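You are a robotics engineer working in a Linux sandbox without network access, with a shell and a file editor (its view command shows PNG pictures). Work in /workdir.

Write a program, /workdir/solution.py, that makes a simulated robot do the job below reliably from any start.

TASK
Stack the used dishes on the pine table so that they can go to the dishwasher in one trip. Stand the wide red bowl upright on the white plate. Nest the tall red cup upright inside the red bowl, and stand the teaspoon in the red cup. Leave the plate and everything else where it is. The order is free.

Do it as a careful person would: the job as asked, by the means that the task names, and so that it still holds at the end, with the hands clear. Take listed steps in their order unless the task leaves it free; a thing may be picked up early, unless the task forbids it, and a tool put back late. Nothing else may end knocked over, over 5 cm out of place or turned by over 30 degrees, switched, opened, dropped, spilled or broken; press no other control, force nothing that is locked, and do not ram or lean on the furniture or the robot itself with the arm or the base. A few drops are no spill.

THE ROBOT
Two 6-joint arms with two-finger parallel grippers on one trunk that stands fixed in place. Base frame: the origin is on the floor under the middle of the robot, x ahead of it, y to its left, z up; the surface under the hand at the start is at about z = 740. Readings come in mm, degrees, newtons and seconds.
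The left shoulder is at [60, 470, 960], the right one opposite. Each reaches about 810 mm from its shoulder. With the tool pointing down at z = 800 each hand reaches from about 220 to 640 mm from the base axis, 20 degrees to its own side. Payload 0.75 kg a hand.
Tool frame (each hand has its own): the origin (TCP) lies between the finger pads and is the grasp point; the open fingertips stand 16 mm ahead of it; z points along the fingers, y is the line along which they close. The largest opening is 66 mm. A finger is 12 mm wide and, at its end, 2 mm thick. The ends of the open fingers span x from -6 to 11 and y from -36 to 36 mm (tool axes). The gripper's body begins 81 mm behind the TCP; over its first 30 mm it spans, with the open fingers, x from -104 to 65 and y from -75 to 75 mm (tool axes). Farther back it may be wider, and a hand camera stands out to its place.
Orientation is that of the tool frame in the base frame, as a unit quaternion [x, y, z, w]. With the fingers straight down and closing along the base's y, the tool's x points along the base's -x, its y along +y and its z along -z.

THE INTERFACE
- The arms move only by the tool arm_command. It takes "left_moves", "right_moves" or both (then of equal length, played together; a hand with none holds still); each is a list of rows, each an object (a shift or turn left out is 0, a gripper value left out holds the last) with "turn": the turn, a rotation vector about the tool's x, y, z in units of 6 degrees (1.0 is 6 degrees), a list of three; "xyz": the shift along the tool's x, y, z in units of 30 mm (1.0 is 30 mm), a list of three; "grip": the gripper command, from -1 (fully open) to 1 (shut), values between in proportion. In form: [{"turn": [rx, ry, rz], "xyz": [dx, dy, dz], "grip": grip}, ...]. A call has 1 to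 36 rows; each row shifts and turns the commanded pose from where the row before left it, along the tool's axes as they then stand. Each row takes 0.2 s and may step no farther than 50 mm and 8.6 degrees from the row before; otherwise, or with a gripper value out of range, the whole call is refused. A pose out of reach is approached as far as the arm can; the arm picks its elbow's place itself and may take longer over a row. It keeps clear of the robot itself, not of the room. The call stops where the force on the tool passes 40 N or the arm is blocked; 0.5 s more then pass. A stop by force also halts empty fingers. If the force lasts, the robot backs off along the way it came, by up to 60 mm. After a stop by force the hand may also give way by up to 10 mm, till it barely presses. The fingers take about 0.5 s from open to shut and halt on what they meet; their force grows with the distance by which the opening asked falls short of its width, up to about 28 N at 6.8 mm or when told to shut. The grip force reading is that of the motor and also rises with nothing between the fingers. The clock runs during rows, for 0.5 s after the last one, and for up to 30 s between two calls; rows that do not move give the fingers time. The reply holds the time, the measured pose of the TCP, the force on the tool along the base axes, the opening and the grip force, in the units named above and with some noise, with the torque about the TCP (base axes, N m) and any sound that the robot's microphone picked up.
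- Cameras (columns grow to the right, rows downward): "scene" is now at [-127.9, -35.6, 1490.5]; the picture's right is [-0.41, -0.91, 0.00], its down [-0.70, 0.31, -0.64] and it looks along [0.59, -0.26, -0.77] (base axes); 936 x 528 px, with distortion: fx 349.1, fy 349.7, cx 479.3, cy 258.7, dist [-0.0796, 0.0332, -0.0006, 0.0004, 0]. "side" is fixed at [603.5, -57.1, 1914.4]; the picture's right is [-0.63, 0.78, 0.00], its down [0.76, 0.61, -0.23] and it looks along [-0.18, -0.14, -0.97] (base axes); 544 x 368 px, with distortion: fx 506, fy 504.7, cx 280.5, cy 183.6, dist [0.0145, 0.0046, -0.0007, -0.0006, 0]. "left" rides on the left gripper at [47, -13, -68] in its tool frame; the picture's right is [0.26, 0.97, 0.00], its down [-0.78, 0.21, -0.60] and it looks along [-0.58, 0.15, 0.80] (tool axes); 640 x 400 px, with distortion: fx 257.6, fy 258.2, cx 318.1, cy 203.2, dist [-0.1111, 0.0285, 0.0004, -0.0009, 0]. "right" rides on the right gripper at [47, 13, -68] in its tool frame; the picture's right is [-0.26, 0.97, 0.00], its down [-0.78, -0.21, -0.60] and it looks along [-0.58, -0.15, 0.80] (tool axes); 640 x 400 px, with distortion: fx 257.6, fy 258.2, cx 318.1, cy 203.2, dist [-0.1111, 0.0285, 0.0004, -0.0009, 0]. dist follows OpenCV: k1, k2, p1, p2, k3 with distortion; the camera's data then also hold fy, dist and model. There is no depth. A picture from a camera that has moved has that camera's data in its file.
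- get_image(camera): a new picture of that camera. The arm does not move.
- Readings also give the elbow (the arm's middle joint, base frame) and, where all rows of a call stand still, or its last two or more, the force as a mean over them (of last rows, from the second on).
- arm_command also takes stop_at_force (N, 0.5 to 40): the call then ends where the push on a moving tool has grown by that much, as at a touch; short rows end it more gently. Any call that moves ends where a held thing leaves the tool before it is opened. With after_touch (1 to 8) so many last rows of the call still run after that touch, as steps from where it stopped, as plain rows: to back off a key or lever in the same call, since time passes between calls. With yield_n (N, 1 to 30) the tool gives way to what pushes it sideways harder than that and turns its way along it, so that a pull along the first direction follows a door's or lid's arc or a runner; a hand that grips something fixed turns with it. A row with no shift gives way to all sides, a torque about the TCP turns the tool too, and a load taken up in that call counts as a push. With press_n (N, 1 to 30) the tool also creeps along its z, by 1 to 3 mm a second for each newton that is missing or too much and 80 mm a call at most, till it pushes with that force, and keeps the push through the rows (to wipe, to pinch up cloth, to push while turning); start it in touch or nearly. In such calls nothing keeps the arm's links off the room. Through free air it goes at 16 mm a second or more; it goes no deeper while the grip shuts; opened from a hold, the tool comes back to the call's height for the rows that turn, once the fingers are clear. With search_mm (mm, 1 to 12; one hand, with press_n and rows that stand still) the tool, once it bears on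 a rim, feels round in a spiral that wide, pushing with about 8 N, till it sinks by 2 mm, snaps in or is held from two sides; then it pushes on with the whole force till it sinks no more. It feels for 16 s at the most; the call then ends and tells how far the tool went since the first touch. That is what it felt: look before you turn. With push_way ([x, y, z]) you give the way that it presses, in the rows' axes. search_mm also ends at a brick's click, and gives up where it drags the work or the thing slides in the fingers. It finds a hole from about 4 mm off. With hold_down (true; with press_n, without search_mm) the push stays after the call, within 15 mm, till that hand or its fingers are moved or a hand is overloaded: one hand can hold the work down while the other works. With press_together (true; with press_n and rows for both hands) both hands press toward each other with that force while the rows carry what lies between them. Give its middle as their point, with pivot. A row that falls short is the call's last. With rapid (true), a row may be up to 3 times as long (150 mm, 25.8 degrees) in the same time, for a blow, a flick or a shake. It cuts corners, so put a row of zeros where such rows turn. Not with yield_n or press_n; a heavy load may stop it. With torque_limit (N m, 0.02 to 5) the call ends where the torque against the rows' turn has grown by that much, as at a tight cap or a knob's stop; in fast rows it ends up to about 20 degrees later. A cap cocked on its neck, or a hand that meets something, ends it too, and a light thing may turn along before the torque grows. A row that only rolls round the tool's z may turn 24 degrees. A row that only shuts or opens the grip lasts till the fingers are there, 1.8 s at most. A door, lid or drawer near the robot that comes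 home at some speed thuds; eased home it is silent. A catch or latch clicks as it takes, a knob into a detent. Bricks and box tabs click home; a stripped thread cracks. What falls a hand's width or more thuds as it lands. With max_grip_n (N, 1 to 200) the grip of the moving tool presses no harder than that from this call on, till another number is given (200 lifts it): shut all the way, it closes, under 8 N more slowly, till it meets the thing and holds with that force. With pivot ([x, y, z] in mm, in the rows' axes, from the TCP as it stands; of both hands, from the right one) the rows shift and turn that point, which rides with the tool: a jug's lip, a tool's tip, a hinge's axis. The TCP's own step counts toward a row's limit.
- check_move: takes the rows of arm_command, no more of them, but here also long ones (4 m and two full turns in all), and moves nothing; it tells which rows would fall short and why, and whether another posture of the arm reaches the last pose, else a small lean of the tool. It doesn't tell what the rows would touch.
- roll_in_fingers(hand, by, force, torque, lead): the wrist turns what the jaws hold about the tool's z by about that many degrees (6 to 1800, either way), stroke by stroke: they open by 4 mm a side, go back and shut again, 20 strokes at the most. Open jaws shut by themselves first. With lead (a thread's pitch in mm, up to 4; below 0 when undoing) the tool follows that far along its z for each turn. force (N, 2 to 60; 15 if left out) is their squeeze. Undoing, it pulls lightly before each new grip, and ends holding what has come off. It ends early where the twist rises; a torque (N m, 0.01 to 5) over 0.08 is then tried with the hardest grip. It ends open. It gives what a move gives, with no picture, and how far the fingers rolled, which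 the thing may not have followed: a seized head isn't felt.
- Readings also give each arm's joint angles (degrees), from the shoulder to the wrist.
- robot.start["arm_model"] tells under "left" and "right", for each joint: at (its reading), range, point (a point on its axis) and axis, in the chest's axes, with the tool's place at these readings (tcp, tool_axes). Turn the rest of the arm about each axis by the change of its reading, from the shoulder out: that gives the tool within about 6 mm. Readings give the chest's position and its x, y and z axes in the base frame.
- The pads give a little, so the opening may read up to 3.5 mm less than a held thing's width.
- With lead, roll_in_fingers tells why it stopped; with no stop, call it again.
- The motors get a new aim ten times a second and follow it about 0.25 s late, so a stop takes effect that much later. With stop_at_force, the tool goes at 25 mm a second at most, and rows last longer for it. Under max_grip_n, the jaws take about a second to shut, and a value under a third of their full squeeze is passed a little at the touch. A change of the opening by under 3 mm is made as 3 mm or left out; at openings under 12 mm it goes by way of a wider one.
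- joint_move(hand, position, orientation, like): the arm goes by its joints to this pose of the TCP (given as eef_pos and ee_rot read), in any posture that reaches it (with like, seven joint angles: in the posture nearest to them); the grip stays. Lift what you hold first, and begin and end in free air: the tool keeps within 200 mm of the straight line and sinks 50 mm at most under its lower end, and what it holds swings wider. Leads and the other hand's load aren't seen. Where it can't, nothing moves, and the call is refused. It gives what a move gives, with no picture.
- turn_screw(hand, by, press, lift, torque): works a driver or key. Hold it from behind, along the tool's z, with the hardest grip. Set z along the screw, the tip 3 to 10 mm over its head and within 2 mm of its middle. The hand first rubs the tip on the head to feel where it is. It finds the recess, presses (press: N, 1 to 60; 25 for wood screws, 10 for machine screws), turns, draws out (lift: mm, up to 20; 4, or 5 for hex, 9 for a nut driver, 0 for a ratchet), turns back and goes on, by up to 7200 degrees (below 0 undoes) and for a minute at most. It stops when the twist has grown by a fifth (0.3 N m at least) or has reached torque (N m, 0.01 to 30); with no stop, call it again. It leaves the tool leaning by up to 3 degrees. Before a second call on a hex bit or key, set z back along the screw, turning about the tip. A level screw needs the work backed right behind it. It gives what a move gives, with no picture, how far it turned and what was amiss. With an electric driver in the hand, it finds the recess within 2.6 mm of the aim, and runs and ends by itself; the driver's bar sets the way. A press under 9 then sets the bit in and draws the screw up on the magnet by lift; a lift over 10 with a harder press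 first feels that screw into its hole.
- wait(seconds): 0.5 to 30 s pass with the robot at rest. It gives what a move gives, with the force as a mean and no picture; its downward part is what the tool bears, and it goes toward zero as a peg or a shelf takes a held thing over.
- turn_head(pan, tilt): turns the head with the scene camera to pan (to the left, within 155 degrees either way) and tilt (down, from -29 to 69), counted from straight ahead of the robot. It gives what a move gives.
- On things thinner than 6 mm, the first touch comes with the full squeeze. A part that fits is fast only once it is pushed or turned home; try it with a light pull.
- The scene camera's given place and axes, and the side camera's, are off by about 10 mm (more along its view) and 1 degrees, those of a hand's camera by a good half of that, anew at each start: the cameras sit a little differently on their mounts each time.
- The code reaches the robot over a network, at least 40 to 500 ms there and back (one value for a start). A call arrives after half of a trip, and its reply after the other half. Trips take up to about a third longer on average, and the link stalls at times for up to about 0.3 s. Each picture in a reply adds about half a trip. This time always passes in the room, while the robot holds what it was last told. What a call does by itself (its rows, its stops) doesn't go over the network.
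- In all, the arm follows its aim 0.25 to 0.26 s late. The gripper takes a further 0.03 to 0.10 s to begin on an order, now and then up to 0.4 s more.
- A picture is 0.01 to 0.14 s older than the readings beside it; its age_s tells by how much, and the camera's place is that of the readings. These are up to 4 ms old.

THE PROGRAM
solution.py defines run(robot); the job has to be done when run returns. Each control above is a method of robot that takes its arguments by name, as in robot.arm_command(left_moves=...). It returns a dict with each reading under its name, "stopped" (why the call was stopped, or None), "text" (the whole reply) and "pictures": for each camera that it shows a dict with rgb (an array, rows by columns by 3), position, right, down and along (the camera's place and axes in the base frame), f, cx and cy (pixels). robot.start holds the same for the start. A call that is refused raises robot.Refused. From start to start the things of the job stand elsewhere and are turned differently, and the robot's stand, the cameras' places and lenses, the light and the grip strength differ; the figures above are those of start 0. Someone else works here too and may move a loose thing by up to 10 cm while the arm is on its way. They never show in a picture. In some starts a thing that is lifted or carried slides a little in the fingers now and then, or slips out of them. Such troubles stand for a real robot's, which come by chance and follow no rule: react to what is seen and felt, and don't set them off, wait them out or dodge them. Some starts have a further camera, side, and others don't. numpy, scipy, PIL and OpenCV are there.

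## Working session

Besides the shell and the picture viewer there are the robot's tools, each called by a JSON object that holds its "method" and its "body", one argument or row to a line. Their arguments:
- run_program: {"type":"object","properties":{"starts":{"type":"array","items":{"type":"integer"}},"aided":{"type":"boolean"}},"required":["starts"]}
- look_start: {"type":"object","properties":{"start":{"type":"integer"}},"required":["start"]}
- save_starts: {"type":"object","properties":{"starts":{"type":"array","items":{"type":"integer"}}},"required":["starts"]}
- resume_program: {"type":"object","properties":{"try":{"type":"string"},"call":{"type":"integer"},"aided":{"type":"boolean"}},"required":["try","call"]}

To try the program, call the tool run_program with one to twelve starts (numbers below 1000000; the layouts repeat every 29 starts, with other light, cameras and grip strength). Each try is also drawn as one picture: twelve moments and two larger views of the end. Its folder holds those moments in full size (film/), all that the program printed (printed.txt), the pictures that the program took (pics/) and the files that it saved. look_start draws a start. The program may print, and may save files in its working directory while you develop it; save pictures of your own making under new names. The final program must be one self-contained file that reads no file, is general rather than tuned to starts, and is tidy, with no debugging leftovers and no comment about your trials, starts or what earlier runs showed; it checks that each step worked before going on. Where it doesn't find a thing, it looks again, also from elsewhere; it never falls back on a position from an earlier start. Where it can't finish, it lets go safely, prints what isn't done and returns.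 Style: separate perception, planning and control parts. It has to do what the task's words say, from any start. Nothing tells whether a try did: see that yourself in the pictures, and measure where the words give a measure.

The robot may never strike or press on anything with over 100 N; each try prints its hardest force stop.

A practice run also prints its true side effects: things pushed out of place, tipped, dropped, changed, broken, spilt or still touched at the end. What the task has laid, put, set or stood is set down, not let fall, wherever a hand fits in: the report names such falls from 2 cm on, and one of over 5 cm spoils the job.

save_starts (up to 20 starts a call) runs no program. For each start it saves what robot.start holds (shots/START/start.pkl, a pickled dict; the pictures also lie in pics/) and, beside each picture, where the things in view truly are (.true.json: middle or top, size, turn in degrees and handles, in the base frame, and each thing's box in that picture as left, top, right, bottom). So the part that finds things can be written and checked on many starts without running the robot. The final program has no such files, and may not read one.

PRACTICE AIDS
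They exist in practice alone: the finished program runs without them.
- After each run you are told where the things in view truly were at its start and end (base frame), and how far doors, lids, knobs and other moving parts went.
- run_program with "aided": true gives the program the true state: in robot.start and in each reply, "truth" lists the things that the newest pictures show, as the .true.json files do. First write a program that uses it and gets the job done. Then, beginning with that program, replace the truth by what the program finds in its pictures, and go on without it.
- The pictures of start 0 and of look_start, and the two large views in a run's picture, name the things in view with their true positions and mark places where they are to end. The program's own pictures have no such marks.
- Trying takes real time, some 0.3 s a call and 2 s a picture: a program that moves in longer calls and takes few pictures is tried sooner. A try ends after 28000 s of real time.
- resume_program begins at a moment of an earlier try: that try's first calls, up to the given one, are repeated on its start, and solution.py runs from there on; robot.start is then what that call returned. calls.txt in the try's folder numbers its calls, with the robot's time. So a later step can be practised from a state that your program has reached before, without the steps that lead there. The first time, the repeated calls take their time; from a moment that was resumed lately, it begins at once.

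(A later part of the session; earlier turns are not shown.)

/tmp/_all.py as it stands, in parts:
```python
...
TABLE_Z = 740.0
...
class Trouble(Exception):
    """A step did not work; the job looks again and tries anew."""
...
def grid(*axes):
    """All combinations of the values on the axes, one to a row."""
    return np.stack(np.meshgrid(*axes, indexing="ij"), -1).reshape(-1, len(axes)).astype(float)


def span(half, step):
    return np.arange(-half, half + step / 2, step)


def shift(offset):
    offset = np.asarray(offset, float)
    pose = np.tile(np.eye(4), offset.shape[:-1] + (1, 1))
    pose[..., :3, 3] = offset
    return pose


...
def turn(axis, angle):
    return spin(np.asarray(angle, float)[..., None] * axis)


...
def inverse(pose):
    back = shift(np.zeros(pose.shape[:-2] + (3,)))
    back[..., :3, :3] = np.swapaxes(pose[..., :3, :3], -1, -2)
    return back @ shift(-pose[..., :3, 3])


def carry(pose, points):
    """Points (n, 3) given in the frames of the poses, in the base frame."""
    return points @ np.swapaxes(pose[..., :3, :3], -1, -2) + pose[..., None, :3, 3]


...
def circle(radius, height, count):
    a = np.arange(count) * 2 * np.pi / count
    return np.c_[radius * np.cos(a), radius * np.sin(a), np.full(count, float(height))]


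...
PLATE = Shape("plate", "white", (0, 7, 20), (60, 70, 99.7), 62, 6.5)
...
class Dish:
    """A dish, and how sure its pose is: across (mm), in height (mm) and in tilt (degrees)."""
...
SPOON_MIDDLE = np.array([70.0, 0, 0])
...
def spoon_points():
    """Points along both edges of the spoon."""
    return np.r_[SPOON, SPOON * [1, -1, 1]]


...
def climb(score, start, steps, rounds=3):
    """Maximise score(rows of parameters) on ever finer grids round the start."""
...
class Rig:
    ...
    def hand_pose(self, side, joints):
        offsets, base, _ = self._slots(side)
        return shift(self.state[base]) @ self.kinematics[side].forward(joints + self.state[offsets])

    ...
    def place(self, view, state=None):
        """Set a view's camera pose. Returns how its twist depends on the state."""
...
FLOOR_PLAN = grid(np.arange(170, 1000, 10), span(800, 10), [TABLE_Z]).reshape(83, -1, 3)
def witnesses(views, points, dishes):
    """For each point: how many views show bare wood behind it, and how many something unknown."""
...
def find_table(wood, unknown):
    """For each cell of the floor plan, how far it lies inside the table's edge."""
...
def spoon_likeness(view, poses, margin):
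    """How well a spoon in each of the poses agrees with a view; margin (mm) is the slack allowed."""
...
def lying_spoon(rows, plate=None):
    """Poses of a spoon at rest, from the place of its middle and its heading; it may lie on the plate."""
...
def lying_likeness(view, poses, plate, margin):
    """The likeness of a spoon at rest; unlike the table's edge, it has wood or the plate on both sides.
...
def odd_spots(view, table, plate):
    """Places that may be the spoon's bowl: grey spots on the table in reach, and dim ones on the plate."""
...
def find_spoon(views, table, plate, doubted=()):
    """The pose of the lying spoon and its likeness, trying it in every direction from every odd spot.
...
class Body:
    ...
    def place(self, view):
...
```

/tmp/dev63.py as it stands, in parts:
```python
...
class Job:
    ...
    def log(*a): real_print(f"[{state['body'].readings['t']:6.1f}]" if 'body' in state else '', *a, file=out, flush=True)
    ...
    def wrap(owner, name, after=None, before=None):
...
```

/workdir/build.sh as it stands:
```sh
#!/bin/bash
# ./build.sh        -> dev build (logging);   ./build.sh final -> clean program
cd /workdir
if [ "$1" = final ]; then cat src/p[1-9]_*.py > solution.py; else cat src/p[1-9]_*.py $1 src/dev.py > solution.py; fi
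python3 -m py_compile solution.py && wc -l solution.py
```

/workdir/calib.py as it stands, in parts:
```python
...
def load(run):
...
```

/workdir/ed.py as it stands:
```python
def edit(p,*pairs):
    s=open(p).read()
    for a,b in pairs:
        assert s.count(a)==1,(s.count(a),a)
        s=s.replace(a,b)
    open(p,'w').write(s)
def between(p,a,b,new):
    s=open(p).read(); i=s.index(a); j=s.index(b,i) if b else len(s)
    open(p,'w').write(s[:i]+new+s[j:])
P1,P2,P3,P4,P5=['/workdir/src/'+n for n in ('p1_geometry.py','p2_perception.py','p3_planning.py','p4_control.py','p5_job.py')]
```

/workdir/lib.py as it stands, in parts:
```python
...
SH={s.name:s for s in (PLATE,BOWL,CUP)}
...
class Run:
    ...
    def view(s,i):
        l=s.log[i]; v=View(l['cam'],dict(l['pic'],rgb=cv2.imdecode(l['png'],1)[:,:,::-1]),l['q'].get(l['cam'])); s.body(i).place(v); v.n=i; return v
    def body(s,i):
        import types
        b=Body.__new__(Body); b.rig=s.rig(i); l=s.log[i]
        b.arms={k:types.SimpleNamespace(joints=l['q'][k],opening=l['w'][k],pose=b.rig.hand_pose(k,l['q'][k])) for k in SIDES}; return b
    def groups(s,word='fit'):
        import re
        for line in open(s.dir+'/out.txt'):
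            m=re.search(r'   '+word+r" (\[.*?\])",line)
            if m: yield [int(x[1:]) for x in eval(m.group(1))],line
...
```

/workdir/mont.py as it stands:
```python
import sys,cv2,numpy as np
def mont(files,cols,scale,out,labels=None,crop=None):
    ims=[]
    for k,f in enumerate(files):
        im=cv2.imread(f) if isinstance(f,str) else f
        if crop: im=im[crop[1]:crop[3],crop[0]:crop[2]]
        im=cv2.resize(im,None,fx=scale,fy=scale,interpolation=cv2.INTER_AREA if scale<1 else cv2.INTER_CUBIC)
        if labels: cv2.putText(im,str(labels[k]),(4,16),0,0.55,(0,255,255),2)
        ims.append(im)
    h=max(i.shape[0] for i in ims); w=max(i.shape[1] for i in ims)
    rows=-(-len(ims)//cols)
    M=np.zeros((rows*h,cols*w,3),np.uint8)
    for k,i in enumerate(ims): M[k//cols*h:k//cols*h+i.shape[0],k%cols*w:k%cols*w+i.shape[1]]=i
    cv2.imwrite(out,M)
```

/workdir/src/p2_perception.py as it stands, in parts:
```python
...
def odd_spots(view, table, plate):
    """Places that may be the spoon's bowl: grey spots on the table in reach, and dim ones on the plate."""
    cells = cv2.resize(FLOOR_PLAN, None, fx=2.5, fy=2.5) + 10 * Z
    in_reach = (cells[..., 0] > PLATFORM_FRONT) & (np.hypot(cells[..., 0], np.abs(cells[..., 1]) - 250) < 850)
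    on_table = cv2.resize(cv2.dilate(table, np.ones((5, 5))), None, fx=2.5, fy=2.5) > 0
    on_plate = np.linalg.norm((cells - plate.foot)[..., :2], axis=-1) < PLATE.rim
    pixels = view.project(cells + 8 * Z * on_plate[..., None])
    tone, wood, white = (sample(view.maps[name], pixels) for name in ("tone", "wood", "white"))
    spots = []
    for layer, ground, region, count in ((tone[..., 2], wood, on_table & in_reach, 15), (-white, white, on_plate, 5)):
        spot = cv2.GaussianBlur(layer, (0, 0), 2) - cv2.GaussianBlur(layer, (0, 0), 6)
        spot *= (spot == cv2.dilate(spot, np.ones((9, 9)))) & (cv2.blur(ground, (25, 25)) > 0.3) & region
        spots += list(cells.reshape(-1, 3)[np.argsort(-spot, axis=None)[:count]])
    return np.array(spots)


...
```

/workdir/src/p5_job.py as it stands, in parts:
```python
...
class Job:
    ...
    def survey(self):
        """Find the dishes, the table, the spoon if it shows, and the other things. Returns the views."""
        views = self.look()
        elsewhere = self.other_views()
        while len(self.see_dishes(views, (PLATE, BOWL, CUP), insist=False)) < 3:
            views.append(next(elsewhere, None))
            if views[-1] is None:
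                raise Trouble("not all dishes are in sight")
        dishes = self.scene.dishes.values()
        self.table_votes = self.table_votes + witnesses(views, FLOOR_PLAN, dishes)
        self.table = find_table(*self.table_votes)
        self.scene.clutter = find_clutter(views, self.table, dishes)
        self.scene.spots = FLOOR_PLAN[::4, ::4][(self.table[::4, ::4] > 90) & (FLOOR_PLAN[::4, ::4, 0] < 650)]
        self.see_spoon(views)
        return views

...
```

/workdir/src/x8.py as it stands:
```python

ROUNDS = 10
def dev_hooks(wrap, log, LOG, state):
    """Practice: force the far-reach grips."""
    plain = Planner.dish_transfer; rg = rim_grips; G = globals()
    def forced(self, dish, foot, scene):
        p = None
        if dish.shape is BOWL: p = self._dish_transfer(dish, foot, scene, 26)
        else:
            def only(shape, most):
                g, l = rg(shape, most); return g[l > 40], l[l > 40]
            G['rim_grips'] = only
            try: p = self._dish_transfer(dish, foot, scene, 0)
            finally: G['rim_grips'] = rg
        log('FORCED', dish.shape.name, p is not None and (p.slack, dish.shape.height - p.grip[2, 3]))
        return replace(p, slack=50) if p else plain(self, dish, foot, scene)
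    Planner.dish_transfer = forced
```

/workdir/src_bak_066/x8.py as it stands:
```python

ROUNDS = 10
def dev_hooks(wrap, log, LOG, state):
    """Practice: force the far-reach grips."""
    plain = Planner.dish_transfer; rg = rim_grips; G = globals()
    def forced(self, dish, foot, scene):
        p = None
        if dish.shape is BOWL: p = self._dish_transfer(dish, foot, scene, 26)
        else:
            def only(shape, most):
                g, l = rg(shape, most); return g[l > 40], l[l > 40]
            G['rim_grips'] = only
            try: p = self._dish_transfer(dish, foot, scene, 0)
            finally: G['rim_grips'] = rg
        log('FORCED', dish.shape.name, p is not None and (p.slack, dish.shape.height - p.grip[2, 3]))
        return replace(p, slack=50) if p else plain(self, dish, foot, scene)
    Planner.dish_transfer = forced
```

```bash
cd /workdir && ls runs/066_start5001/pics | head -20; python3 - <<'E'
from mont import mont
d='runs/066_start5001/pics/'
fs=['136_scene','137_left','141_left','146_left','174_scene','175_left','186_left','201_left']
import cv2
ims=[]
for f in fs:
    im=cv2.imread(d+f+'.png')
    if 'scene' in f: im=cv2.resize(im[120:320,280:600],(640,400),interpolation=cv2.INTER_CUBIC)
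    ims.append(im)
mont(ims,2,1.0,'v/a.png',fs)
E
cat runs/066_start5001/pics/141_left.json; grep -n "" runs/066_start5001/calls.txt | sed -n 1,3p
```

```text
000_left.json
000_left.png
000_right.json
000_right.png
000_scene.json
000_scene.png
000_side.json
000_side.png
005_scene.json
005_scene.png
006_left.json
006_left.png
009_left.json
009_left.png
011_left.json
011_left.png
014_right.json
014_right.png
016_right.json
016_right.png
{"position": [534.5, 258.6, 860.7], "right": [0.5875, 0.8051, -0.0819], "down": [0.5419, -0.3162, 0.7787], "along": [0.601, -0.5019, -0.622], "f": 257.6, "cx": 318.1, "cy": 203.2, "fy": 258.2, "dist": [-0.1111, 0.0285, 0.0004, -0.0009, 0], "model": "radial", "age_s": 0.033}1:1 3.3 s arm_command
2:2 6.5 s arm_command
3:3 7.7 s turn_head
```

View /workdir/v/a.png

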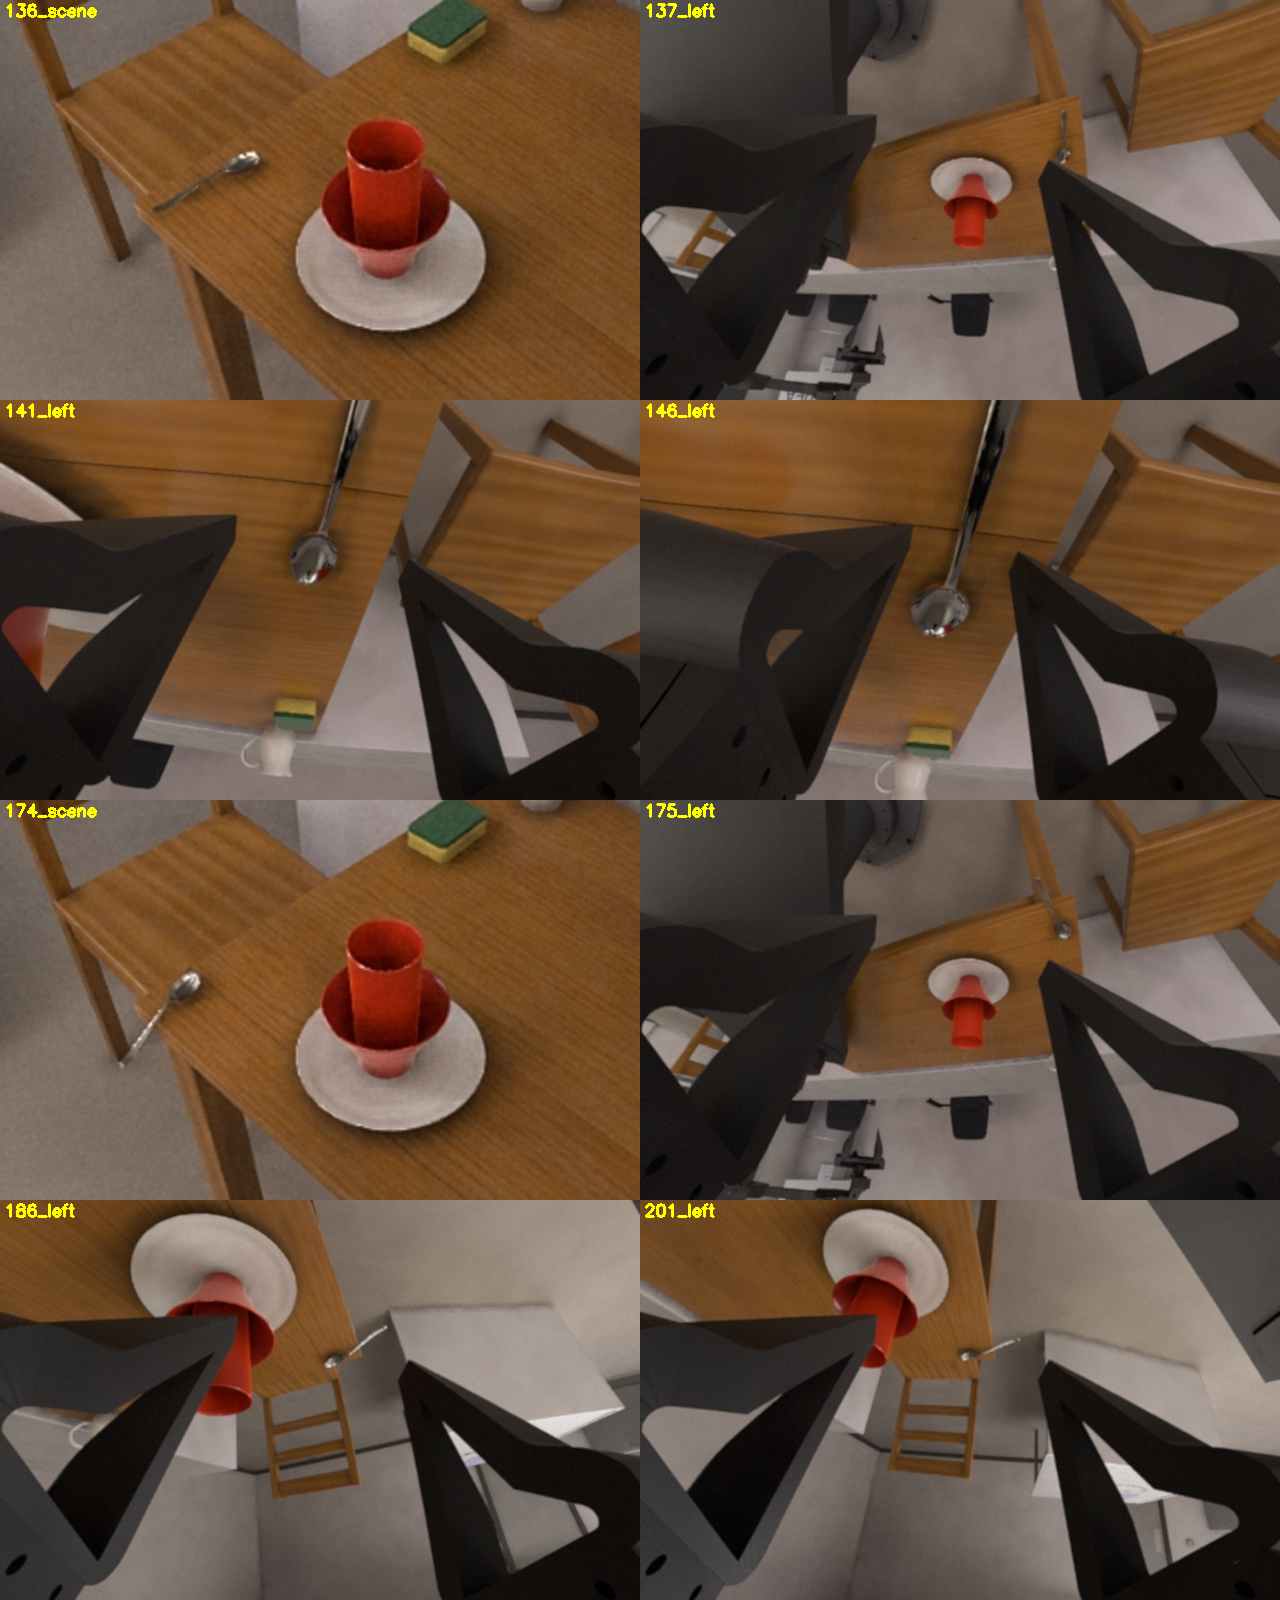

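```bash
cd /workdir && printf '\nROUNDS = 1\n' > src/x8.py && ./build.sh src/x8.py && cat lib.py && sed -n '/^def spoon_likeness/,/^def lying_spoon/p' src/p2_perception.py && sed -n '/^FLOOR_PLAN/,/^def spoon_likeness/p' src/p2_perception.py | head -130
```

```text
2341 solution.py
import sys,pickle,json,time,glob,os
from mont import mont
_src=''.join(open(f).read() for f in sorted(glob.glob('/workdir/src/p[1-9]_*.py')))
open('/tmp/_all.py','w').write(_src)
exec(compile(_src,'/tmp/_all.py','exec'))
np.set_printoptions(suppress=True,precision=1,linewidth=220)
NM={'side plate':PLATE,'red bowl':BOWL,'red cup':CUP}
def start(n): return pickle.load(open(f'/workdir/shots/{n}/start.pkl','rb'))
def truth(n):
    th={}
    for f in glob.glob(f'/workdir/shots/{n}/pics/*.true.json'):
        for t in json.load(open(f))['things']: th[t['name']]=t
    return th
def readT(r,side):
    T=np.eye(4); T[:3,:3]=Rotation.from_quat(r[side+'_ee_rot']).as_matrix(); T[:3,3]=r[side+'_eef_pos']; return T
def bgr(v): return np.ascontiguousarray(v.image[:,:,::-1].astype(np.uint8))
def dots(im,px,col=(0,255,0),s=1,r=1):
    for p in np.reshape(px,(-1,2)):
        if np.all(np.abs(p)<5000): cv2.circle(im,(int((p[0]+.5)*s*16-8),int((p[1]+.5)*s*16-8)),int(r*16),col,-1,cv2.LINE_AA,4)
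SH={s.name:s for s in (PLATE,BOWL,CUP)}
def rundir(n): return sorted(glob.glob(f'/workdir/runs/{int(n):03d}_*'))[0] if str(n).isdigit() else glob.glob(f'/workdir/runs/{n}*')[0]
class Run:
    def __init__(s,n):
        s.dir=rundir(n); d=pickle.load(open(s.dir+'/log.pkl','rb')); s.log=d['log']; s.kin={k:Kinematics(d['model'][k],np.array(d['chest'])) for k in SIDES}
    def rig(s,i):
        r=Rig(s.kin); r.state=s.log[i]['state'].copy(); r.information=s.log[i]['info'].copy(); return r
    def view(s,i):
        l=s.log[i]; v=View(l['cam'],dict(l['pic'],rgb=cv2.imdecode(l['png'],1)[:,:,::-1]),l['q'].get(l['cam'])); s.body(i).place(v); v.n=i; return v
    def body(s,i):
        import types
        b=Body.__new__(Body); b.rig=s.rig(i); l=s.log[i]
        b.arms={k:types.SimpleNamespace(joints=l['q'][k],opening=l['w'][k],pose=b.rig.hand_pose(k,l['q'][k])) for k in SIDES}; return b
    def groups(s,word='fit'):
        import re
        for line in open(s.dir+'/out.txt'):
            m=re.search(r'   '+word+r" (\[.*?\])",line)
            if m: yield [int(x[1:]) for x in eval(m.group(1))],line
    def truth(s,i): return {t['name'].split()[-1]:t for t in s.log[i]['truth'] or []}
    def draw(s,i,sc=1,over=True):
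        l=s.log[i]; v=s.view(i); im=cv2.resize(bgr(v),None,fx=sc,fy=sc,interpolation=cv2.INTER_CUBIC)
        if 'pose' in l and over:
            v.pose=l['pose']
            for n,T in l.get('dishes',[]):
                d=Dish(SH[n],T); dots(im,v.project(carry(T,outline(d.shape,d.local(v.eye))[0][::2])),(0,255,0) if n!='cup' else (255,255,0),sc,.8)
            if l.get('spoon') is not None: dots(im,v.project(carry(l['spoon'],spoon_points())),(255,0,255),sc,.7)
        return im
    def show(s,idx,cols=3,sc=1,out='/workdir/v/a.png',over=True):
        ims=[]
        for i in idx:
            im=s.draw(i,sc,over)
            if s.log[i]['cam']=='scene': im=im[int(40*sc):int(440*sc),int(150*sc):int(790*sc)]
            ims.append(im)
        mont(ims,cols,1,out,[f"{i} {s.log[i]['cam']} t{s.log[i]['t']:.0f}" for i in idx])
def crop(r,i,point,half,sc,over=True):
    im=r.draw(i,sc,over); v=r.view(i); c=((v.project(np.array(point,float))+.5)*sc).astype(int); h=int(half*sc)
    im=cv2.copyMakeBorder(im,2000,2000,2000,2000,cv2.BORDER_CONSTANT); c=np.clip(c,-1000,3500)+2000
    return im[c[1]-h:c[1]+h,c[0]-h:c[0]+h].copy()
def crops(r,idx,point,half=70,sc=3,cols=3,over=True):
    mont([crop(r,i,point,half,sc,over) for i in idx],cols,1,'/workdir/v/a.png',[f"{i} {r.log[i]['cam']}" for i in idx])
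def spoon_likeness(view, poses, margin):
    """How well a spoon in each of the poses agrees with a view; margin (mm) is the slack allowed."""
    x = np.r_[2:96:6, 100:139:4]
    half, z = resample(SPOON[:, 1:], SPOON[:, 0], x).T
    seen = inverse(view.pose) @ poses
    centres = carry(seen, np.c_[x, 0 * x, z])
    pixels = view.pixels(centres)
    along = unit(pixels[..., -1:, :] - pixels[..., :1, :])
    across = along[..., ::-1] * [1, -1]
    scale = view.focus[0] / np.maximum(centres[..., 2:], 1)
    width = np.abs(np.sum((view.pixels(carry(seen, np.c_[x, half, z])) - pixels) * across, -1, keepdims=True))
    width = np.maximum(width, 0.3 * half[:, None] * scale)

    def tone(at):
        return sample(view.maps["tone"], at)

    def gap(a, b):
        return np.tanh(np.hypot(a[..., 0] - b[..., 0], a[..., 1] - b[..., 1]))

    def ground(edge, outward, scale):
        """The tone just outside an edge, and how even the ground is there."""
        near, far = (tone(edge + outward * ((margin + 3 * k) * scale + 1.5 * (k + 1))) for k in (0, 1))
        return near, ramp(gap(near, far), 0.9, 0.25)

    left, left_even = ground(pixels - width * across, -across, scale)
    right, right_even = ground(pixels + width * across, across, scale)
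    inner = [tone(pixels + sign * 0.6 * width * across) for sign in (-1, 1)]
    on_grey = left[..., 2] * right[..., 2]  # there it also counts where it mirrors a red dish
    sides = sum((a[..., 2] + on_grey * a[..., 3]) * np.minimum(gap(a, left), gap(a, right)) for a in inner) / 2
    sides *= np.minimum(left_even, right_even)
    tips, tip_scale, outward = pixels[..., [0, -1], :], scale[..., [0, -1], :], along * [[-1], [1]]
    beyond, even = ground(tips + 2 * tip_scale * outward, outward, tip_scale)
    ends = tone(tips)[..., 2] * gap(tone(tips), beyond) * even
    weights = np.concatenate([view.shows(pixels, 6), 1.5 * view.shows(tips, 6)], -1)
    return np.sum(np.concatenate([sides, ends], -1) * weights, -1) / np.maximum(weights.sum(-1), 0.7 * len(x))


def lying_spoon(rows, plate=None):
FLOOR_PLAN = grid(np.arange(170, 1000, 10), span(800, 10), [TABLE_Z]).reshape(83, -1, 3)


def witnesses(views, points, dishes):
    """For each point: how many views show bare wood behind it, and how many something unknown."""
    votes = np.zeros((2,) + points.shape[:-1])
    for view in views:
        known = np.max([view.maps["robot"], view.maps["red"]] + [view.silhouette(dish, 8) for dish in dishes], 0)
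        pixels = view.project(points)
        wood = sample(view.maps["wood"], pixels) > 0.5
        votes += wood, ~wood & (sample(known, pixels) < 0.3) & view.shows(pixels)
    return votes


def find_table(wood, unknown):
    """For each cell of the floor plan, how far it lies inside the table's edge."""
    bare = cv2.morphologyEx(((wood >= 3) & (wood > 2 * unknown)).astype(np.uint8), cv2.MORPH_OPEN, np.ones((5, 5)))
    outlines, _ = cv2.findContours(bare, cv2.RETR_EXTERNAL, cv2.CHAIN_APPROX_SIMPLE)
    if not outlines:
        raise Trouble("the table is not in view")
    table = cv2.fillConvexPoly(0 * bare, cv2.convexHull(max(outlines, key=cv2.contourArea)), 1)
    return 10 * cv2.distanceTransform(np.pad(table, 1), cv2.DIST_L2, 5)[1:-1, 1:-1]


def find_clutter(views, table, dishes):
    """Points that fill the other things on the table: what two views show and none sees through."""
    cells = FLOOR_PLAN + np.arange(20, 121, 10)[:, None, None, None] * Z
    wood, unknown = witnesses(views, cells, dishes)
    filled = ((wood == 0) & (unknown >= 2) & (table > 0)).astype(np.uint8)
    filled = np.array([cv2.morphologyEx(level, cv2.MORPH_OPEN, np.ones((3, 3))) for level in filled])
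    filled[2:] = np.cumprod(filled[2:], 0)  # nothing floats
    return cKDTree(cells[filled > 0]) if filled.any() else None


# ---- The spoon: a thin steel thing that differs from the even ground on both sides ---

SPOON_SEEN = 0.28  # the least likeness that counts as a sight of the spoon


def spoon_likeness(view, poses, margin):
```

{"method": "resume_program", "body": {
  "try": "runs/066_start5001",
  "call": 152
}}

```text
start 5001: the program ran to its end; ended at 299 s after 41 calls; force stops 0; side effects: none; picture: runs/067_start5001/film.png
truly, at the start (base frame, mm): red bowl middle [663.0, -194.0, 785.0], turned -97.0 degrees; side plate middle [473.0, 6.0, 750.0], turned 85.0 degrees; red cup middle [354.0, -186.0, 813.0], turned -115.0 degrees; teaspoon middle [588.0, 218.0, 747.0], turned -54.0 degrees
truly, at the end (base frame, mm): red bowl middle [476.0, 11.0, 791.0], turned -92.0 degrees; side plate middle [473.0, 6.0, 750.0], turned 85.0 degrees; red cup middle [476.0, 11.0, 840.0], turned -127.0 degrees; teaspoon middle [538.0, 266.0, 741.0], turned -32.0 degrees
Trying again: no hand can take the spoon
Not done: standing the spoon in the cup.
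```

```bash
cd /workdir && grep -vE "pace" runs/067_start5001/out.txt | cut -c1-220 | tail -32; python3 - <<'E'
from lib import *
r=Run(67)
for idx,line in r.groups('spoon'):
    views=[r.view(i) for i in idx]
    last=[l for l in r.log if 'dishes' in l and len(l['dishes'])==3][-1]
    plate=[Dish(PLATE,T) for n,T in last['dishes'] if n=='plate'][0]
    print(idx,line[:120])
    for pitch in (0,-3,-6,-9,-12):
        def poses(rows): return shift(rows*[1,1,0]+TABLE_Z*Z)@turn(Z,rows[...,2])@shift(49*X)@turn(Y,pitch)@shift(-119*X)
        rows=np.array([538,266,-32.])+grid(span(15,3),span(15,3),span(12,3))
        sc=sum(spoon_likeness(v,poses(rows),3.0) for v in views)
        row,val=climb(lambda rw: sum(spoon_likeness(v,poses(rw),0.7) for v in views),rows[np.argmax(sc)],[1.5]*3,2)
        P=poses(row)
        print('  ',pitch,row,round(val,2),[round(float(spoon_likeness(v,P,0.7)),2) for v in views],[round(float(lying_likeness(v,P,plate,0.7)),2) for v in views])
E
```

```text
[ 232.2]    fit ['s2', 'r8'] L  | plate [474.7   2.7 738.1] t0.2 120/123 | bowl [479.2   8.1 741.8] t0.2 212/266
[ 236.1] survey
[ 236.1] other_views
[ 236.1]    fit ['s9', 'l10', 'r11'] L  | plate [474.7   1.9 739. ] t0.1 134/170 | bowl [480.2   6.2 741. ] t0.1 307/387
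[ 236.1]    fit ['s9', 'l10', 'r11'] -  | plate [475.6   2.2 739. ] t0.1 137/170 | bowl [480.7   6.3 741. ] t0.1 276/310 | cup [477.9   6.3 762.5] t1.5 303/320
[ 236.1] see_spoon
[ 236.1]    spoon ['s9', 'l10', 'r11'] 0.55 [443.2 -10.5 757. ] yaw -101 z 750
[ 236.1] spoon_stands
[ 242.7] see_stack
[ 242.7]    fit ['s12', 'l13'] L  | plate [473.9   2.6 739.1] t0.1 151/153 | bowl [478.    7.3 740.9] t0.1 167/207 | cup [477.2   6.6 762.1] t0.9 214/223
[ 247.7]    within ['l13'] 0.0 off axis 9
[ 252.1] see_stack
[ 252.1]    fit ['s14', 'r15'] L  | plate [473.1   3.2 739.1] t0.0 143/151 | bowl [478.2   7.2 740.9] t0.0 160/219 | cup [476.7   7.7 762. ] t0.7 210/216
[ 257.3]    within ['r15'] 0.0 off axis 8
[ 257.3] see_spoon
[ 257.3]    spoon ['s9', 'l10', 'r11', 'l13', 'r15'] 0.59 [473.8 -69.  764.5] yaw 2 z 761
[ 257.3] seek_spoon
[ 257.3] other_views
[ 267.6] see_spoon
[ 267.6]    spoon ['s9', 'l10', 'r11', 'l13', 'r15', 'l16'] 0.73 [440.4 -16.6 757.9] yaw -102 z 748
[ 278.4] see_spoon
[ 278.4]    spoon ['s9', 'l10', 'r11', 'l13', 'r15', 'l16', 'r17'] 0.80 [428.7 -10.1 759.5] yaw 74 z 755
[ 289.4] see_spoon
[ 289.4]    spoon ['s9', 'l10', 'r11', 'l13', 'r15', 'l16', 'r17', 'l18'] 0.98 [430.5  -5.4 758.7] yaw 74 z 754
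[ 289.4] move_spoon
[ 289.4] TROUBLE no hand can take the spoon
[ 289.4] PRINT Trying again: no hand can take the spoon
[ 289.4] give_up
[ 289.4] withdraw
[ 289.4]    fit ['s19', 'l20', 'r21'] L  | plate [474.8   2.6 739. ] t0.1 138/170 | bowl [479.7   6.8 741. ] t0.1 274/304 | cup [477.1   6.8 762.2] t1.5 302/313
[ 289.4] PRINT Not done: standing the spoon in the cup.
[ 289.4] real time 164 pictures 22
[9, 10, 11] [ 236.1]    spoon ['s9', 'l10', 'r11'] 0.55 [443.2 -10.5 757. ] yaw -101 z 750

   0 [538.  257.8 -27.5] 0.66 [0.57, 0.09, 0.01] [0.57, 0.09, 0.0]
   -3 [539.5 259.2 -29.8] 0.67 [0.58, 0.09, 0.01] [0.58, 0.09, 0.0]
   -6 [543.2 260.  -32.8] 0.71 [0.53, 0.18, 0.01] [0.53, 0.18, 0.0]
   -9 [541.  262.2 -34.2] 0.78 [0.56, 0.21, 0.02] [0.56, 0.21, 0.0]
   -12 [536.5 266.8 -31.2] 0.74 [0.3, 0.42, 0.02] [0.3, 0.42, 0.0]
[9, 10, 11, 13, 15] [ 257.3]    spoon ['s9', 'l10', 'r11', 'l13', 'r15'] 0.59 [473.8 -69.  764.5] yaw 2 z 761

   0 [533.5 261.5 -23.8] 1.06 [0.32, 0.2, 0.01, 0.28, 0.24] [0.32, 0.2, 0.0, 0.28, 0.24]
   -3 [534.2 263.8 -26. ] 1.09 [0.29, 0.25, 0.01, 0.3, 0.24] [0.29, 0.25, 0.0, 0.3, 0.24]
   -6 [536.5 266.  -29.8] 1.13 [0.2, 0.35, 0.01, 0.34, 0.25] [0.2, 0.35, 0.0, 0.34, 0.25]
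   -9 [537.2 266.8 -30.5] 1.25 [0.26, 0.44, 0.02, 0.3, 0.24] [0.26, 0.44, 0.0, 0.3, 0.24]
   -12 [537.2 266.8 -31.2] 1.19 [0.3, 0.42, 0.02, 0.26, 0.19] [0.3, 0.42, 0.0, 0.26, 0.19]
[9, 10, 11, 13, 15, 16] [ 267.6]    spoon ['s9', 'l10', 'r11', 'l13', 'r15', 'l16'] 0.73 [440.4 -16.6 757.9] yaw -102 z 748

   0 [534.2 260.8 -23. ] 1.4 [0.33, 0.19, 0.01, 0.26, 0.25, 0.36] [0.33, 0.19, 0.0, 0.26, 0.25, 0.12]
   -3 [535. 263. -26.] 1.49 [0.33, 0.23, 0.01, 0.28, 0.24, 0.4] [0.33, 0.23, 0.0, 0.28, 0.24, 0.11]
   -6 [536.5 265.2 -29. ] 1.54 [0.26, 0.3, 0.01, 0.31, 0.25, 0.42] [0.26, 0.3, 0.0, 0.31, 0.25, 0.06]
   -9 [537.2 267.5 -32. ] 1.59 [0.2, 0.43, 0.01, 0.31, 0.25, 0.39] [0.2, 0.43, 0.0, 0.31, 0.25, 0.04]
   -12 [540.2 269.8 -36.5] 1.36 [0.13, 0.26, 0.02, 0.3, 0.26, 0.39] [0.13, 0.26, 0.0, 0.3, 0.26, 0.0]
[9, 10, 11, 13, 15, 16, 17] [ 278.4]    spoon ['s9', 'l10', 'r11', 'l13', 'r15', 'l16', 'r17'] 0.80 [428.7 -10.1 759.5] yaw 74 z 755

   0 [533.5 260.8 -22.2] 1.44 [0.3, 0.21, 0.01, 0.28, 0.24, 0.37, 0.04] [0.3, 0.21, 0.0, 0.28, 0.24, 0.14, 0.01]
   -3 [535. 263. -26.] 1.53 [0.33, 0.23, 0.01, 0.28, 0.24, 0.4, 0.04] [0.33, 0.23, 0.0, 0.28, 0.24, 0.11, 0.02]
   -6 [536.5 265.2 -29. ] 1.58 [0.26, 0.3, 0.01, 0.31, 0.25, 0.42, 0.04] [0.26, 0.3, 0.0, 0.31, 0.25, 0.06, 0.02]
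   -9 [537.2 267.5 -32. ] 1.63 [0.2, 0.43, 0.01, 0.31, 0.25, 0.39, 0.04] [0.2, 0.43, 0.0, 0.31, 0.25, 0.04, 0.02]
   -12 [540.2 269.8 -36.5] 1.41 [0.13, 0.26, 0.02, 0.3, 0.26, 0.39, 0.04] [0.13, 0.26, 0.0, 0.3, 0.26, 0.0, 0.03]
[9, 10, 11, 13, 15, 16, 17, 18] [ 289.4]    spoon ['s9', 'l10', 'r11', 'l13', 'r15', 'l16', 'r17', 'l18'] 0.98 [430.5  -5.4 758.7] yaw 74 z 754

   0 [534.2 260.8 -23. ] 1.52 [0.33, 0.19, 0.01, 0.26, 0.25, 0.36, 0.04, 0.08] [0.33, 0.19, 0.0, 0.26, 0.25, 0.12, 0.01, 0.03]
   -3 [535. 263. -26.] 1.59 [0.33, 0.23, 0.01, 0.28, 0.24, 0.4, 0.04, 0.07] [0.33, 0.23, 0.0, 0.28, 0.24, 0.11, 0.02, 0.04]
   -6 [536.5 265.2 -29. ] 1.64 [0.26, 0.3, 0.01, 0.31, 0.25, 0.42, 0.04, 0.06] [0.26, 0.3, 0.0, 0.31, 0.25, 0.06, 0.02, 0.03]
   -9 [537.2 267.5 -32. ] 1.69 [0.2, 0.43, 0.01, 0.31, 0.25, 0.39, 0.04, 0.06] [0.2, 0.43, 0.0, 0.31, 0.25, 0.04, 0.02, 0.04]
   -12 [538.8 266.  -31.2] 1.47 [0.32, 0.39, 0.01, 0.24, 0.2, 0.2, 0.04, 0.08] [0.32, 0.39, 0.0, 0.24, 0.2, 0.04, 0.02, 0.05]
```

```bash
cd /workdir && cat > t_odd.py <<'E'
from lib import *
r=Run(67)
last=[l for l in r.log if 'dishes' in l and len(l['dishes'])==3][-1]
dishes=[Dish(SH[n],T) for n,T in last['dishes']]
plate=[d for d in dishes if d.shape is PLATE][0]
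vs=[r.view(i) for i in range(3,12)]
votes=witnesses(vs,FLOOR_PLAN,dishes); table=find_table(*votes)
im=np.dstack([np.clip(votes[1]*30,0,255),(table>0)*120,np.clip(votes[0]*30,0,255)]).astype(np.uint8)
im=cv2.resize(im,None,fx=7,fy=7,interpolation=cv2.INTER_NEAREST)
px=lambda p:(int((p[1]+800)/10*7+3),int((p[0]-170)/10*7+3))
P=lying_spoon(np.array([536,264,-28.]))
for p in carry(P,spoon_points()): cv2.circle(im,px(p),1,(255,255,255),-1)
bowl=carry(P,np.array([[119,0,10.]]))[0]
for i in (9,10,11,13,15,16):
    v=r.view(i); s=odd_spots(v,table,plate); d=np.linalg.norm((s-bowl)[:,:2],axis=1); k=np.argmin(d)
    poses=lying_spoon(s[k]*[1,1,0]+np.c_[circle(-48,0,120)[:,:2],np.arange(0,360,3)],plate)
    sc=lying_likeness(v,poses,plate,5.0)
    al=lying_spoon((s*[1,1,0])[:,None]+np.c_[circle(-48,0,120)[:,:2],np.arange(0,360,3)],plate)
    print(i,k,d[k].round(1),sc.max().round(2),np.argmax(sc)*3,np.sort(lying_likeness(v,al,plate,5.0).max(1))[::-1][:4].round(2).tolist())
    for p in s: cv2.circle(im,px(p),3,(0,255,255),1)
cv2.imwrite('v/a.png',im)
E
python3 t_odd.py
```

```text
9 0 8.8 0.54 330 [0.54, 0.41, 0.33, 0.19]
10 0 5.8 0.49 327 [0.49, 0.27, 0.27, 0.26]
11 18 140.6 0.01 144 [0.29, 0.22, 0.22, 0.17]
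13 3 4.3 0.39 162 [0.39, 0.3, 0.29, 0.28]
15 3 8.7 0.29 333 [0.32, 0.32, 0.29, 0.26]
16 1 5.5 0.3 228 [0.3, 0.3, 0.23, 0.23]
```

View /workdir/v/a.png

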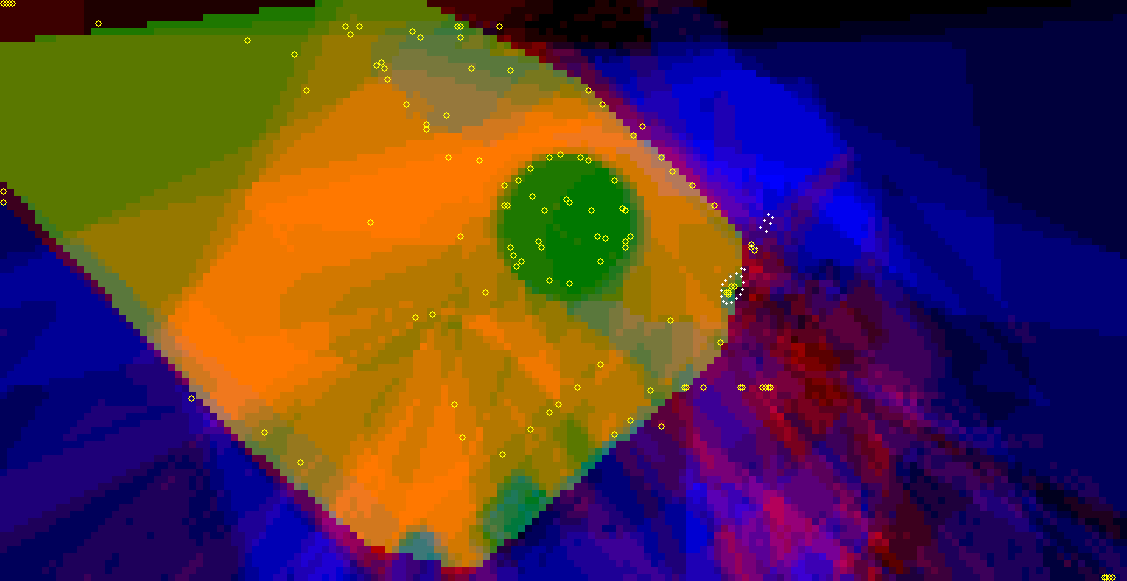

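```bash
cd /workdir && head -22 runs/067_start5001/out.txt | grep -v pace | cut -c1-200; cat > t_odd.py <<'E'
from lib import *
r=Run(67)
def dishes_at(i): return [Dish(SH[n],T) for n,T in r.log[i]['dishes']]
vs=[r.view(i) for i in range(3,9)]
rig=r.rig(9)
for v in vs: rig.place(v)
votes=witnesses(vs,FLOOR_PLAN,dishes_at(8))
sv=[r.view(i) for i in (9,10,11)]
for v in sv: v.pose=r.log[v.n]['pose']
dishes=dishes_at(9); plate=[d for d in dishes if d.shape is PLATE][0]
votes=votes+witnesses(sv,FLOOR_PLAN,dishes); table=find_table(*votes)
im=np.dstack([np.clip(votes[1]*30,0,255),(table>0)*120,np.clip(votes[0]*30,0,255)]).astype(np.uint8)
im=cv2.resize(im,None,fx=7,fy=7,interpolation=cv2.INTER_NEAREST)
px=lambda p:(int((p[1]+800)/10*7+3),int((p[0]-170)/10*7+3))
P=lying_spoon(np.array([536,264,-28.]))
for p in carry(P,spoon_points()): cv2.circle(im,px(p),1,(255,255,255),-1)
bowl=carry(P,np.array([[119,0,10.]]))[0]
for v in sv:
    s=odd_spots(v,table,plate); d=np.linalg.norm((s-bowl)[:,:2],axis=1); k=np.argmin(d)
    print(v.n,k,d[k].round(1))
    for p in s: cv2.circle(im,px(p),3,(0,255,255),1)
p,s=find_spoon(sv,table,plate); print(carry(p,SPOON_MIDDLE[None]),s)
cv2.imwrite('v/a.png',im)
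E
python3 t_odd.py
```

```text
[ 208.1] work
[ 208.1] withdraw
[ 208.1] next_step
[ 208.1] calibrate
[ 209.3]    fit ['s0'] L  | plate [476.8   7.2 740. ] t0.0 63/65 | bowl [483.4  12.  740.4] t0.4 103/136
[ 211.4]    fit ['s1'] L  | plate [476.1   8.4 740. ] t0.0 62/65 | bowl [484.2  12.4 740. ] t0.0 105/134
[ 213.7]    fit ['s2'] L  | plate [476.9   6.  740. ] t0.0 60/62 | bowl [484.5  10.9 740. ] t0.0 109/137
[ 213.7]    fit ['s2', 'l3'] L  | plate [483.9   6.  739.3] t0.1 109/136 | bowl [489.9  10.  740.7] t0.1 208/265
[ 218.6]    fit ['s2', 'l4'] L  | plate [475.5   7.2 739.2] t0.1 121/123 | bowl [481.9  12.3 740.7] t0.1 216/270
[ 221.3]    fit ['s2', 'l5'] L  | plate [477.3   9.4 738.8] t0.1 130/133 | bowl [482.9  13.  741.2] t0.1 212/266
[ 225.1]    fit ['s2', 'r6'] L  | plate [474.8   2.3 738.5] t0.1 96/100 | bowl [479.7   7.3 741.4] t0.2 210/259
[ 229.5]    fit ['s2', 'r7'] L  | plate [473.7   2.7 738.4] t0.1 127/132 | bowl [478.5   7.3 741.6] t0.2 217/268
[ 232.2]    fit ['s2', 'r8'] L  | plate [474.7   2.7 738.1] t0.2 120/123 | bowl [479.2   8.1 741.8] t0.2 212/266
[ 236.1] survey
[ 236.1] other_views
[ 236.1]    fit ['s9', 'l10', 'r11'] L  | plate [474.7   1.9 739. ] t0.1 134/170 | bowl [480.2   6.2 741. ] t0.1 307/387
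9 0 170.3
10 16 140.3
11 18 140.6
[[443.1 -10.8 750. ]] 0.5451091694383612
```

View /workdir/v/a.png

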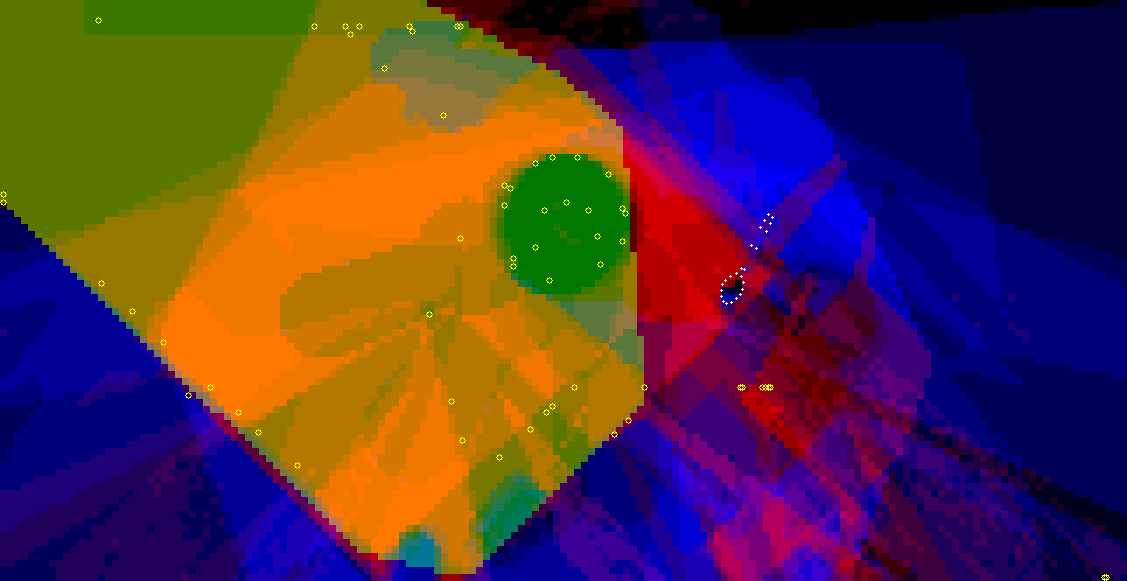

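```bash
cd /workdir && python3 - <<'E'
from ed import *
edit(P2,
('''def find_table(wood, unknown):
    """For each cell of the floor plan, how far it lies inside the table's edge."""
    bare = cv2.morphologyEx(((wood >= 3) & (wood > 2 * unknown)).astype(np.uint8), cv2.MORPH_OPEN, np.ones((5, 5)))
    outlines, _ = cv2.findContours(bare, cv2.RETR_EXTERNAL, cv2.CHAIN_APPROX_SIMPLE)
    if not outlines:
        raise Trouble("the table is not in view")
    table = cv2.fillConvexPoly(0 * bare, cv2.convexHull(max(outlines, key=cv2.contourArea)), 1)
''','''def find_table(wood, unknown, dishes):
    """For each cell of the floor plan, how far it lies inside the table's edge."""
    top = (wood >= 3) & (wood > 2 * unknown)
    if not top.any():
        raise Trouble("the table is not in view")
    for dish in dishes:  # what a dish hides joins the wood on either side of it
        top |= np.linalg.norm((FLOOR_PLAN - dish.foot)[..., :2], axis=-1) < dish.shape.rim + 20
    top = cv2.morphologyEx(top.astype(np.uint8), cv2.MORPH_OPEN, np.ones((5, 5)))
    outlines, _ = cv2.findContours(top, cv2.RETR_EXTERNAL, cv2.CHAIN_APPROX_SIMPLE)
    table = cv2.fillConvexPoly(0 * top, cv2.convexHull(max(outlines, key=cv2.contourArea)), 1)
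'''),
("cv2.dilate(table, np.ones((5, 5)))","cv2.dilate(table, np.ones((9, 9)))"))
edit(P5,("find_table(*self.table_votes)","find_table(*self.table_votes, dishes)"))
E
sed -i 's/table=find_table(\*votes)/table=find_table(*votes,dishes)/' t_odd.py && python3 t_odd.py
cat > src/x9.py <<'E'

ROUNDS = 7
def dev_hooks(wrap, log, LOG, state):
    wrap(Job, '__init__', after=lambda r, s, *a: state.update(job=s))
    def path(arm, way, pace):
        job = state['job']
        if job.load and job.load.side == arm.side and way is not None and len(np.atleast_2d(way)) > 9:
            point = SPOON_MIDDLE if job.load.shape is None else 0 * Z
            p = carry(arm.body.rig.hand_pose(arm.side, way) @ inverse(job.load.grip), point[None])[:, 0]
            inside = job.table[np.clip(np.round((p[:, 0] - 170) / 10), 0, 82).astype(int), np.clip(np.round((p[:, 1] + 800) / 10), 0, 160).astype(int)]
            k = np.linspace(0, len(p) - 1, 9).astype(int)
            log('   PATH', getattr(job.load.shape, 'name', 'spoon'), 'inside', int(inside.min()), [(*p[i].round().astype(int).tolist(), int(inside[i])) for i in k])
    wrap(Arm, 'follow', before=path)
    def surveyed(r, job):
        LOG[-1].update(table=job.table.copy(), votes=job.table_votes.copy(), scene=dict(dishes=[(d.shape.name, d.pose) for d in job.scene.dishes.values()], spoon=job.scene.spoon, spots=job.scene.spots, clutter=None if job.scene.clutter is None else job.scene.clutter.data))
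    wrap(Job, 'survey', after=surveyed)
E
./build.sh src/x9.py
```

```text
9 0 8.8
10 0 4.3
11 18 140.6
[[540.7 256.5 740. ]] 0.6499087088603996
2358 solution.py
```

{"method": "run_program", "body": {
  "starts": [5001]
}}

```text
start 5001: the program ran to its end; ended at 262 s after 194 calls; force stops 0; side effects: none; picture: runs/068_start5001/film.png
truly, at the start (base frame, mm): red bowl middle [663.0, -194.0, 785.0], turned -97.0 degrees; side plate middle [473.0, 6.0, 750.0], turned 85.0 degrees; red cup middle [354.0, -186.0, 813.0], turned -115.0 degrees; teaspoon middle [588.0, 218.0, 747.0], turned -54.0 degrees
truly, at the end (base frame, mm): red bowl middle [474.0, 10.0, 791.0], turned -94.0 degrees; side plate middle [473.0, 6.0, 750.0], turned 85.0 degrees; red cup middle [474.0, 10.0, 840.0], turned -134.0 degrees; teaspoon middle [478.0, 17.0, 840.0], turned -53.0 degrees
Done: the bowl is on the plate, the cup in the bowl and the spoon in the cup.
```

```bash
cd /workdir && grep -E "PATH|spoon|TROUBLE|hand_over" runs/068_start5001/out.txt | cut -c1-330; ./build.sh src/x9.py; sed -i 's/ROUNDS = 7/ROUNDS = 4/' solution.py
```

```text
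[  30.8] see_spoon
[  30.8]    spoon ['s7', 'l8', 'r9'] 0.76 [586.  216.6 747. ] yaw -54 z 742
[  52.4]    PATH bowl inside 135 [(667, -192, 764, 273), (648, -173, 766, 273), (621, -147, 769, 279), (595, -121, 772, 277), (569, -95, 795, 263), (549, -75, 797, 247), (523, -49, 800, 205), (497, -23, 782, 169), (470, 3, 785, 135)]
[  90.1] see_spoon
[  90.1]    spoon ['s29', 'l30', 'r31'] 0.83 [586.8 215.1 747. ] yaw -54 z 742
[ 110.9]    PATH cup inside 153 [(347, -183, 755, 163), (359, -164, 786, 163), (376, -139, 780, 167), (393, -114, 814, 159), (410, -88, 847, 167), (426, -63, 861, 165), (443, -38, 875, 161), (460, -12, 869, 157), (473, 7, 860, 153)]
[ 150.1] see_spoon
[ 150.1]    spoon ['s48', 'l49', 'r50'] 0.78 [586.  213.6 747. ] yaw -54 z 742
[ 150.1] seek_spoon
[ 150.1] move_spoon
[ 150.1] take_spoon
[ 158.5]    spoon ['l51'] 0.63 [587.8 212.6 747. ] yaw -54 z 742
[ 162.5]    spoon ['l52'] 0.63 [589.3 211.6 747. ] yaw -55 z 742
[ 171.0] hand_over
[ 171.0] carry_spoon
[ 171.0]    PATH spoon inside 31 [(591, 208, 788, 31), (584, 186, 873, 53), (563, 129, 926, 111), (530, 65, 963, 167), (496, 14, 977, 175), (457, -33, 973, 169), (404, -85, 972, 153), (354, -122, 949, 131), (290, -160, 910, 101)]
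[ 207.8] stand_spoon
[ 207.8] carry_spoon
[ 207.8]    PATH spoon inside 109 [(299, -162, 921, 109), (320, -151, 912, 123), (344, -137, 929, 135), (369, -121, 951, 149), (400, -97, 981, 163), (424, -74, 1017, 163), (446, -48, 1038, 175), (464, -21, 1046, 163), (474, 2, 1012, 159)]
[ 213.2] spoon_landing
[ 219.4] spoon_landing
[ 250.2] see_spoon
[ 250.2]    spoon ['s65', 'l66', 'r67'] 0.57 [425.6  -8.6 758.6] yaw 77 z 754
[ 250.2] spoon_stands
[ 261.7] PRINT Done: the bowl is on the plate, the cup in the bowl and the spoon in the cup.
2358 solution.py
```

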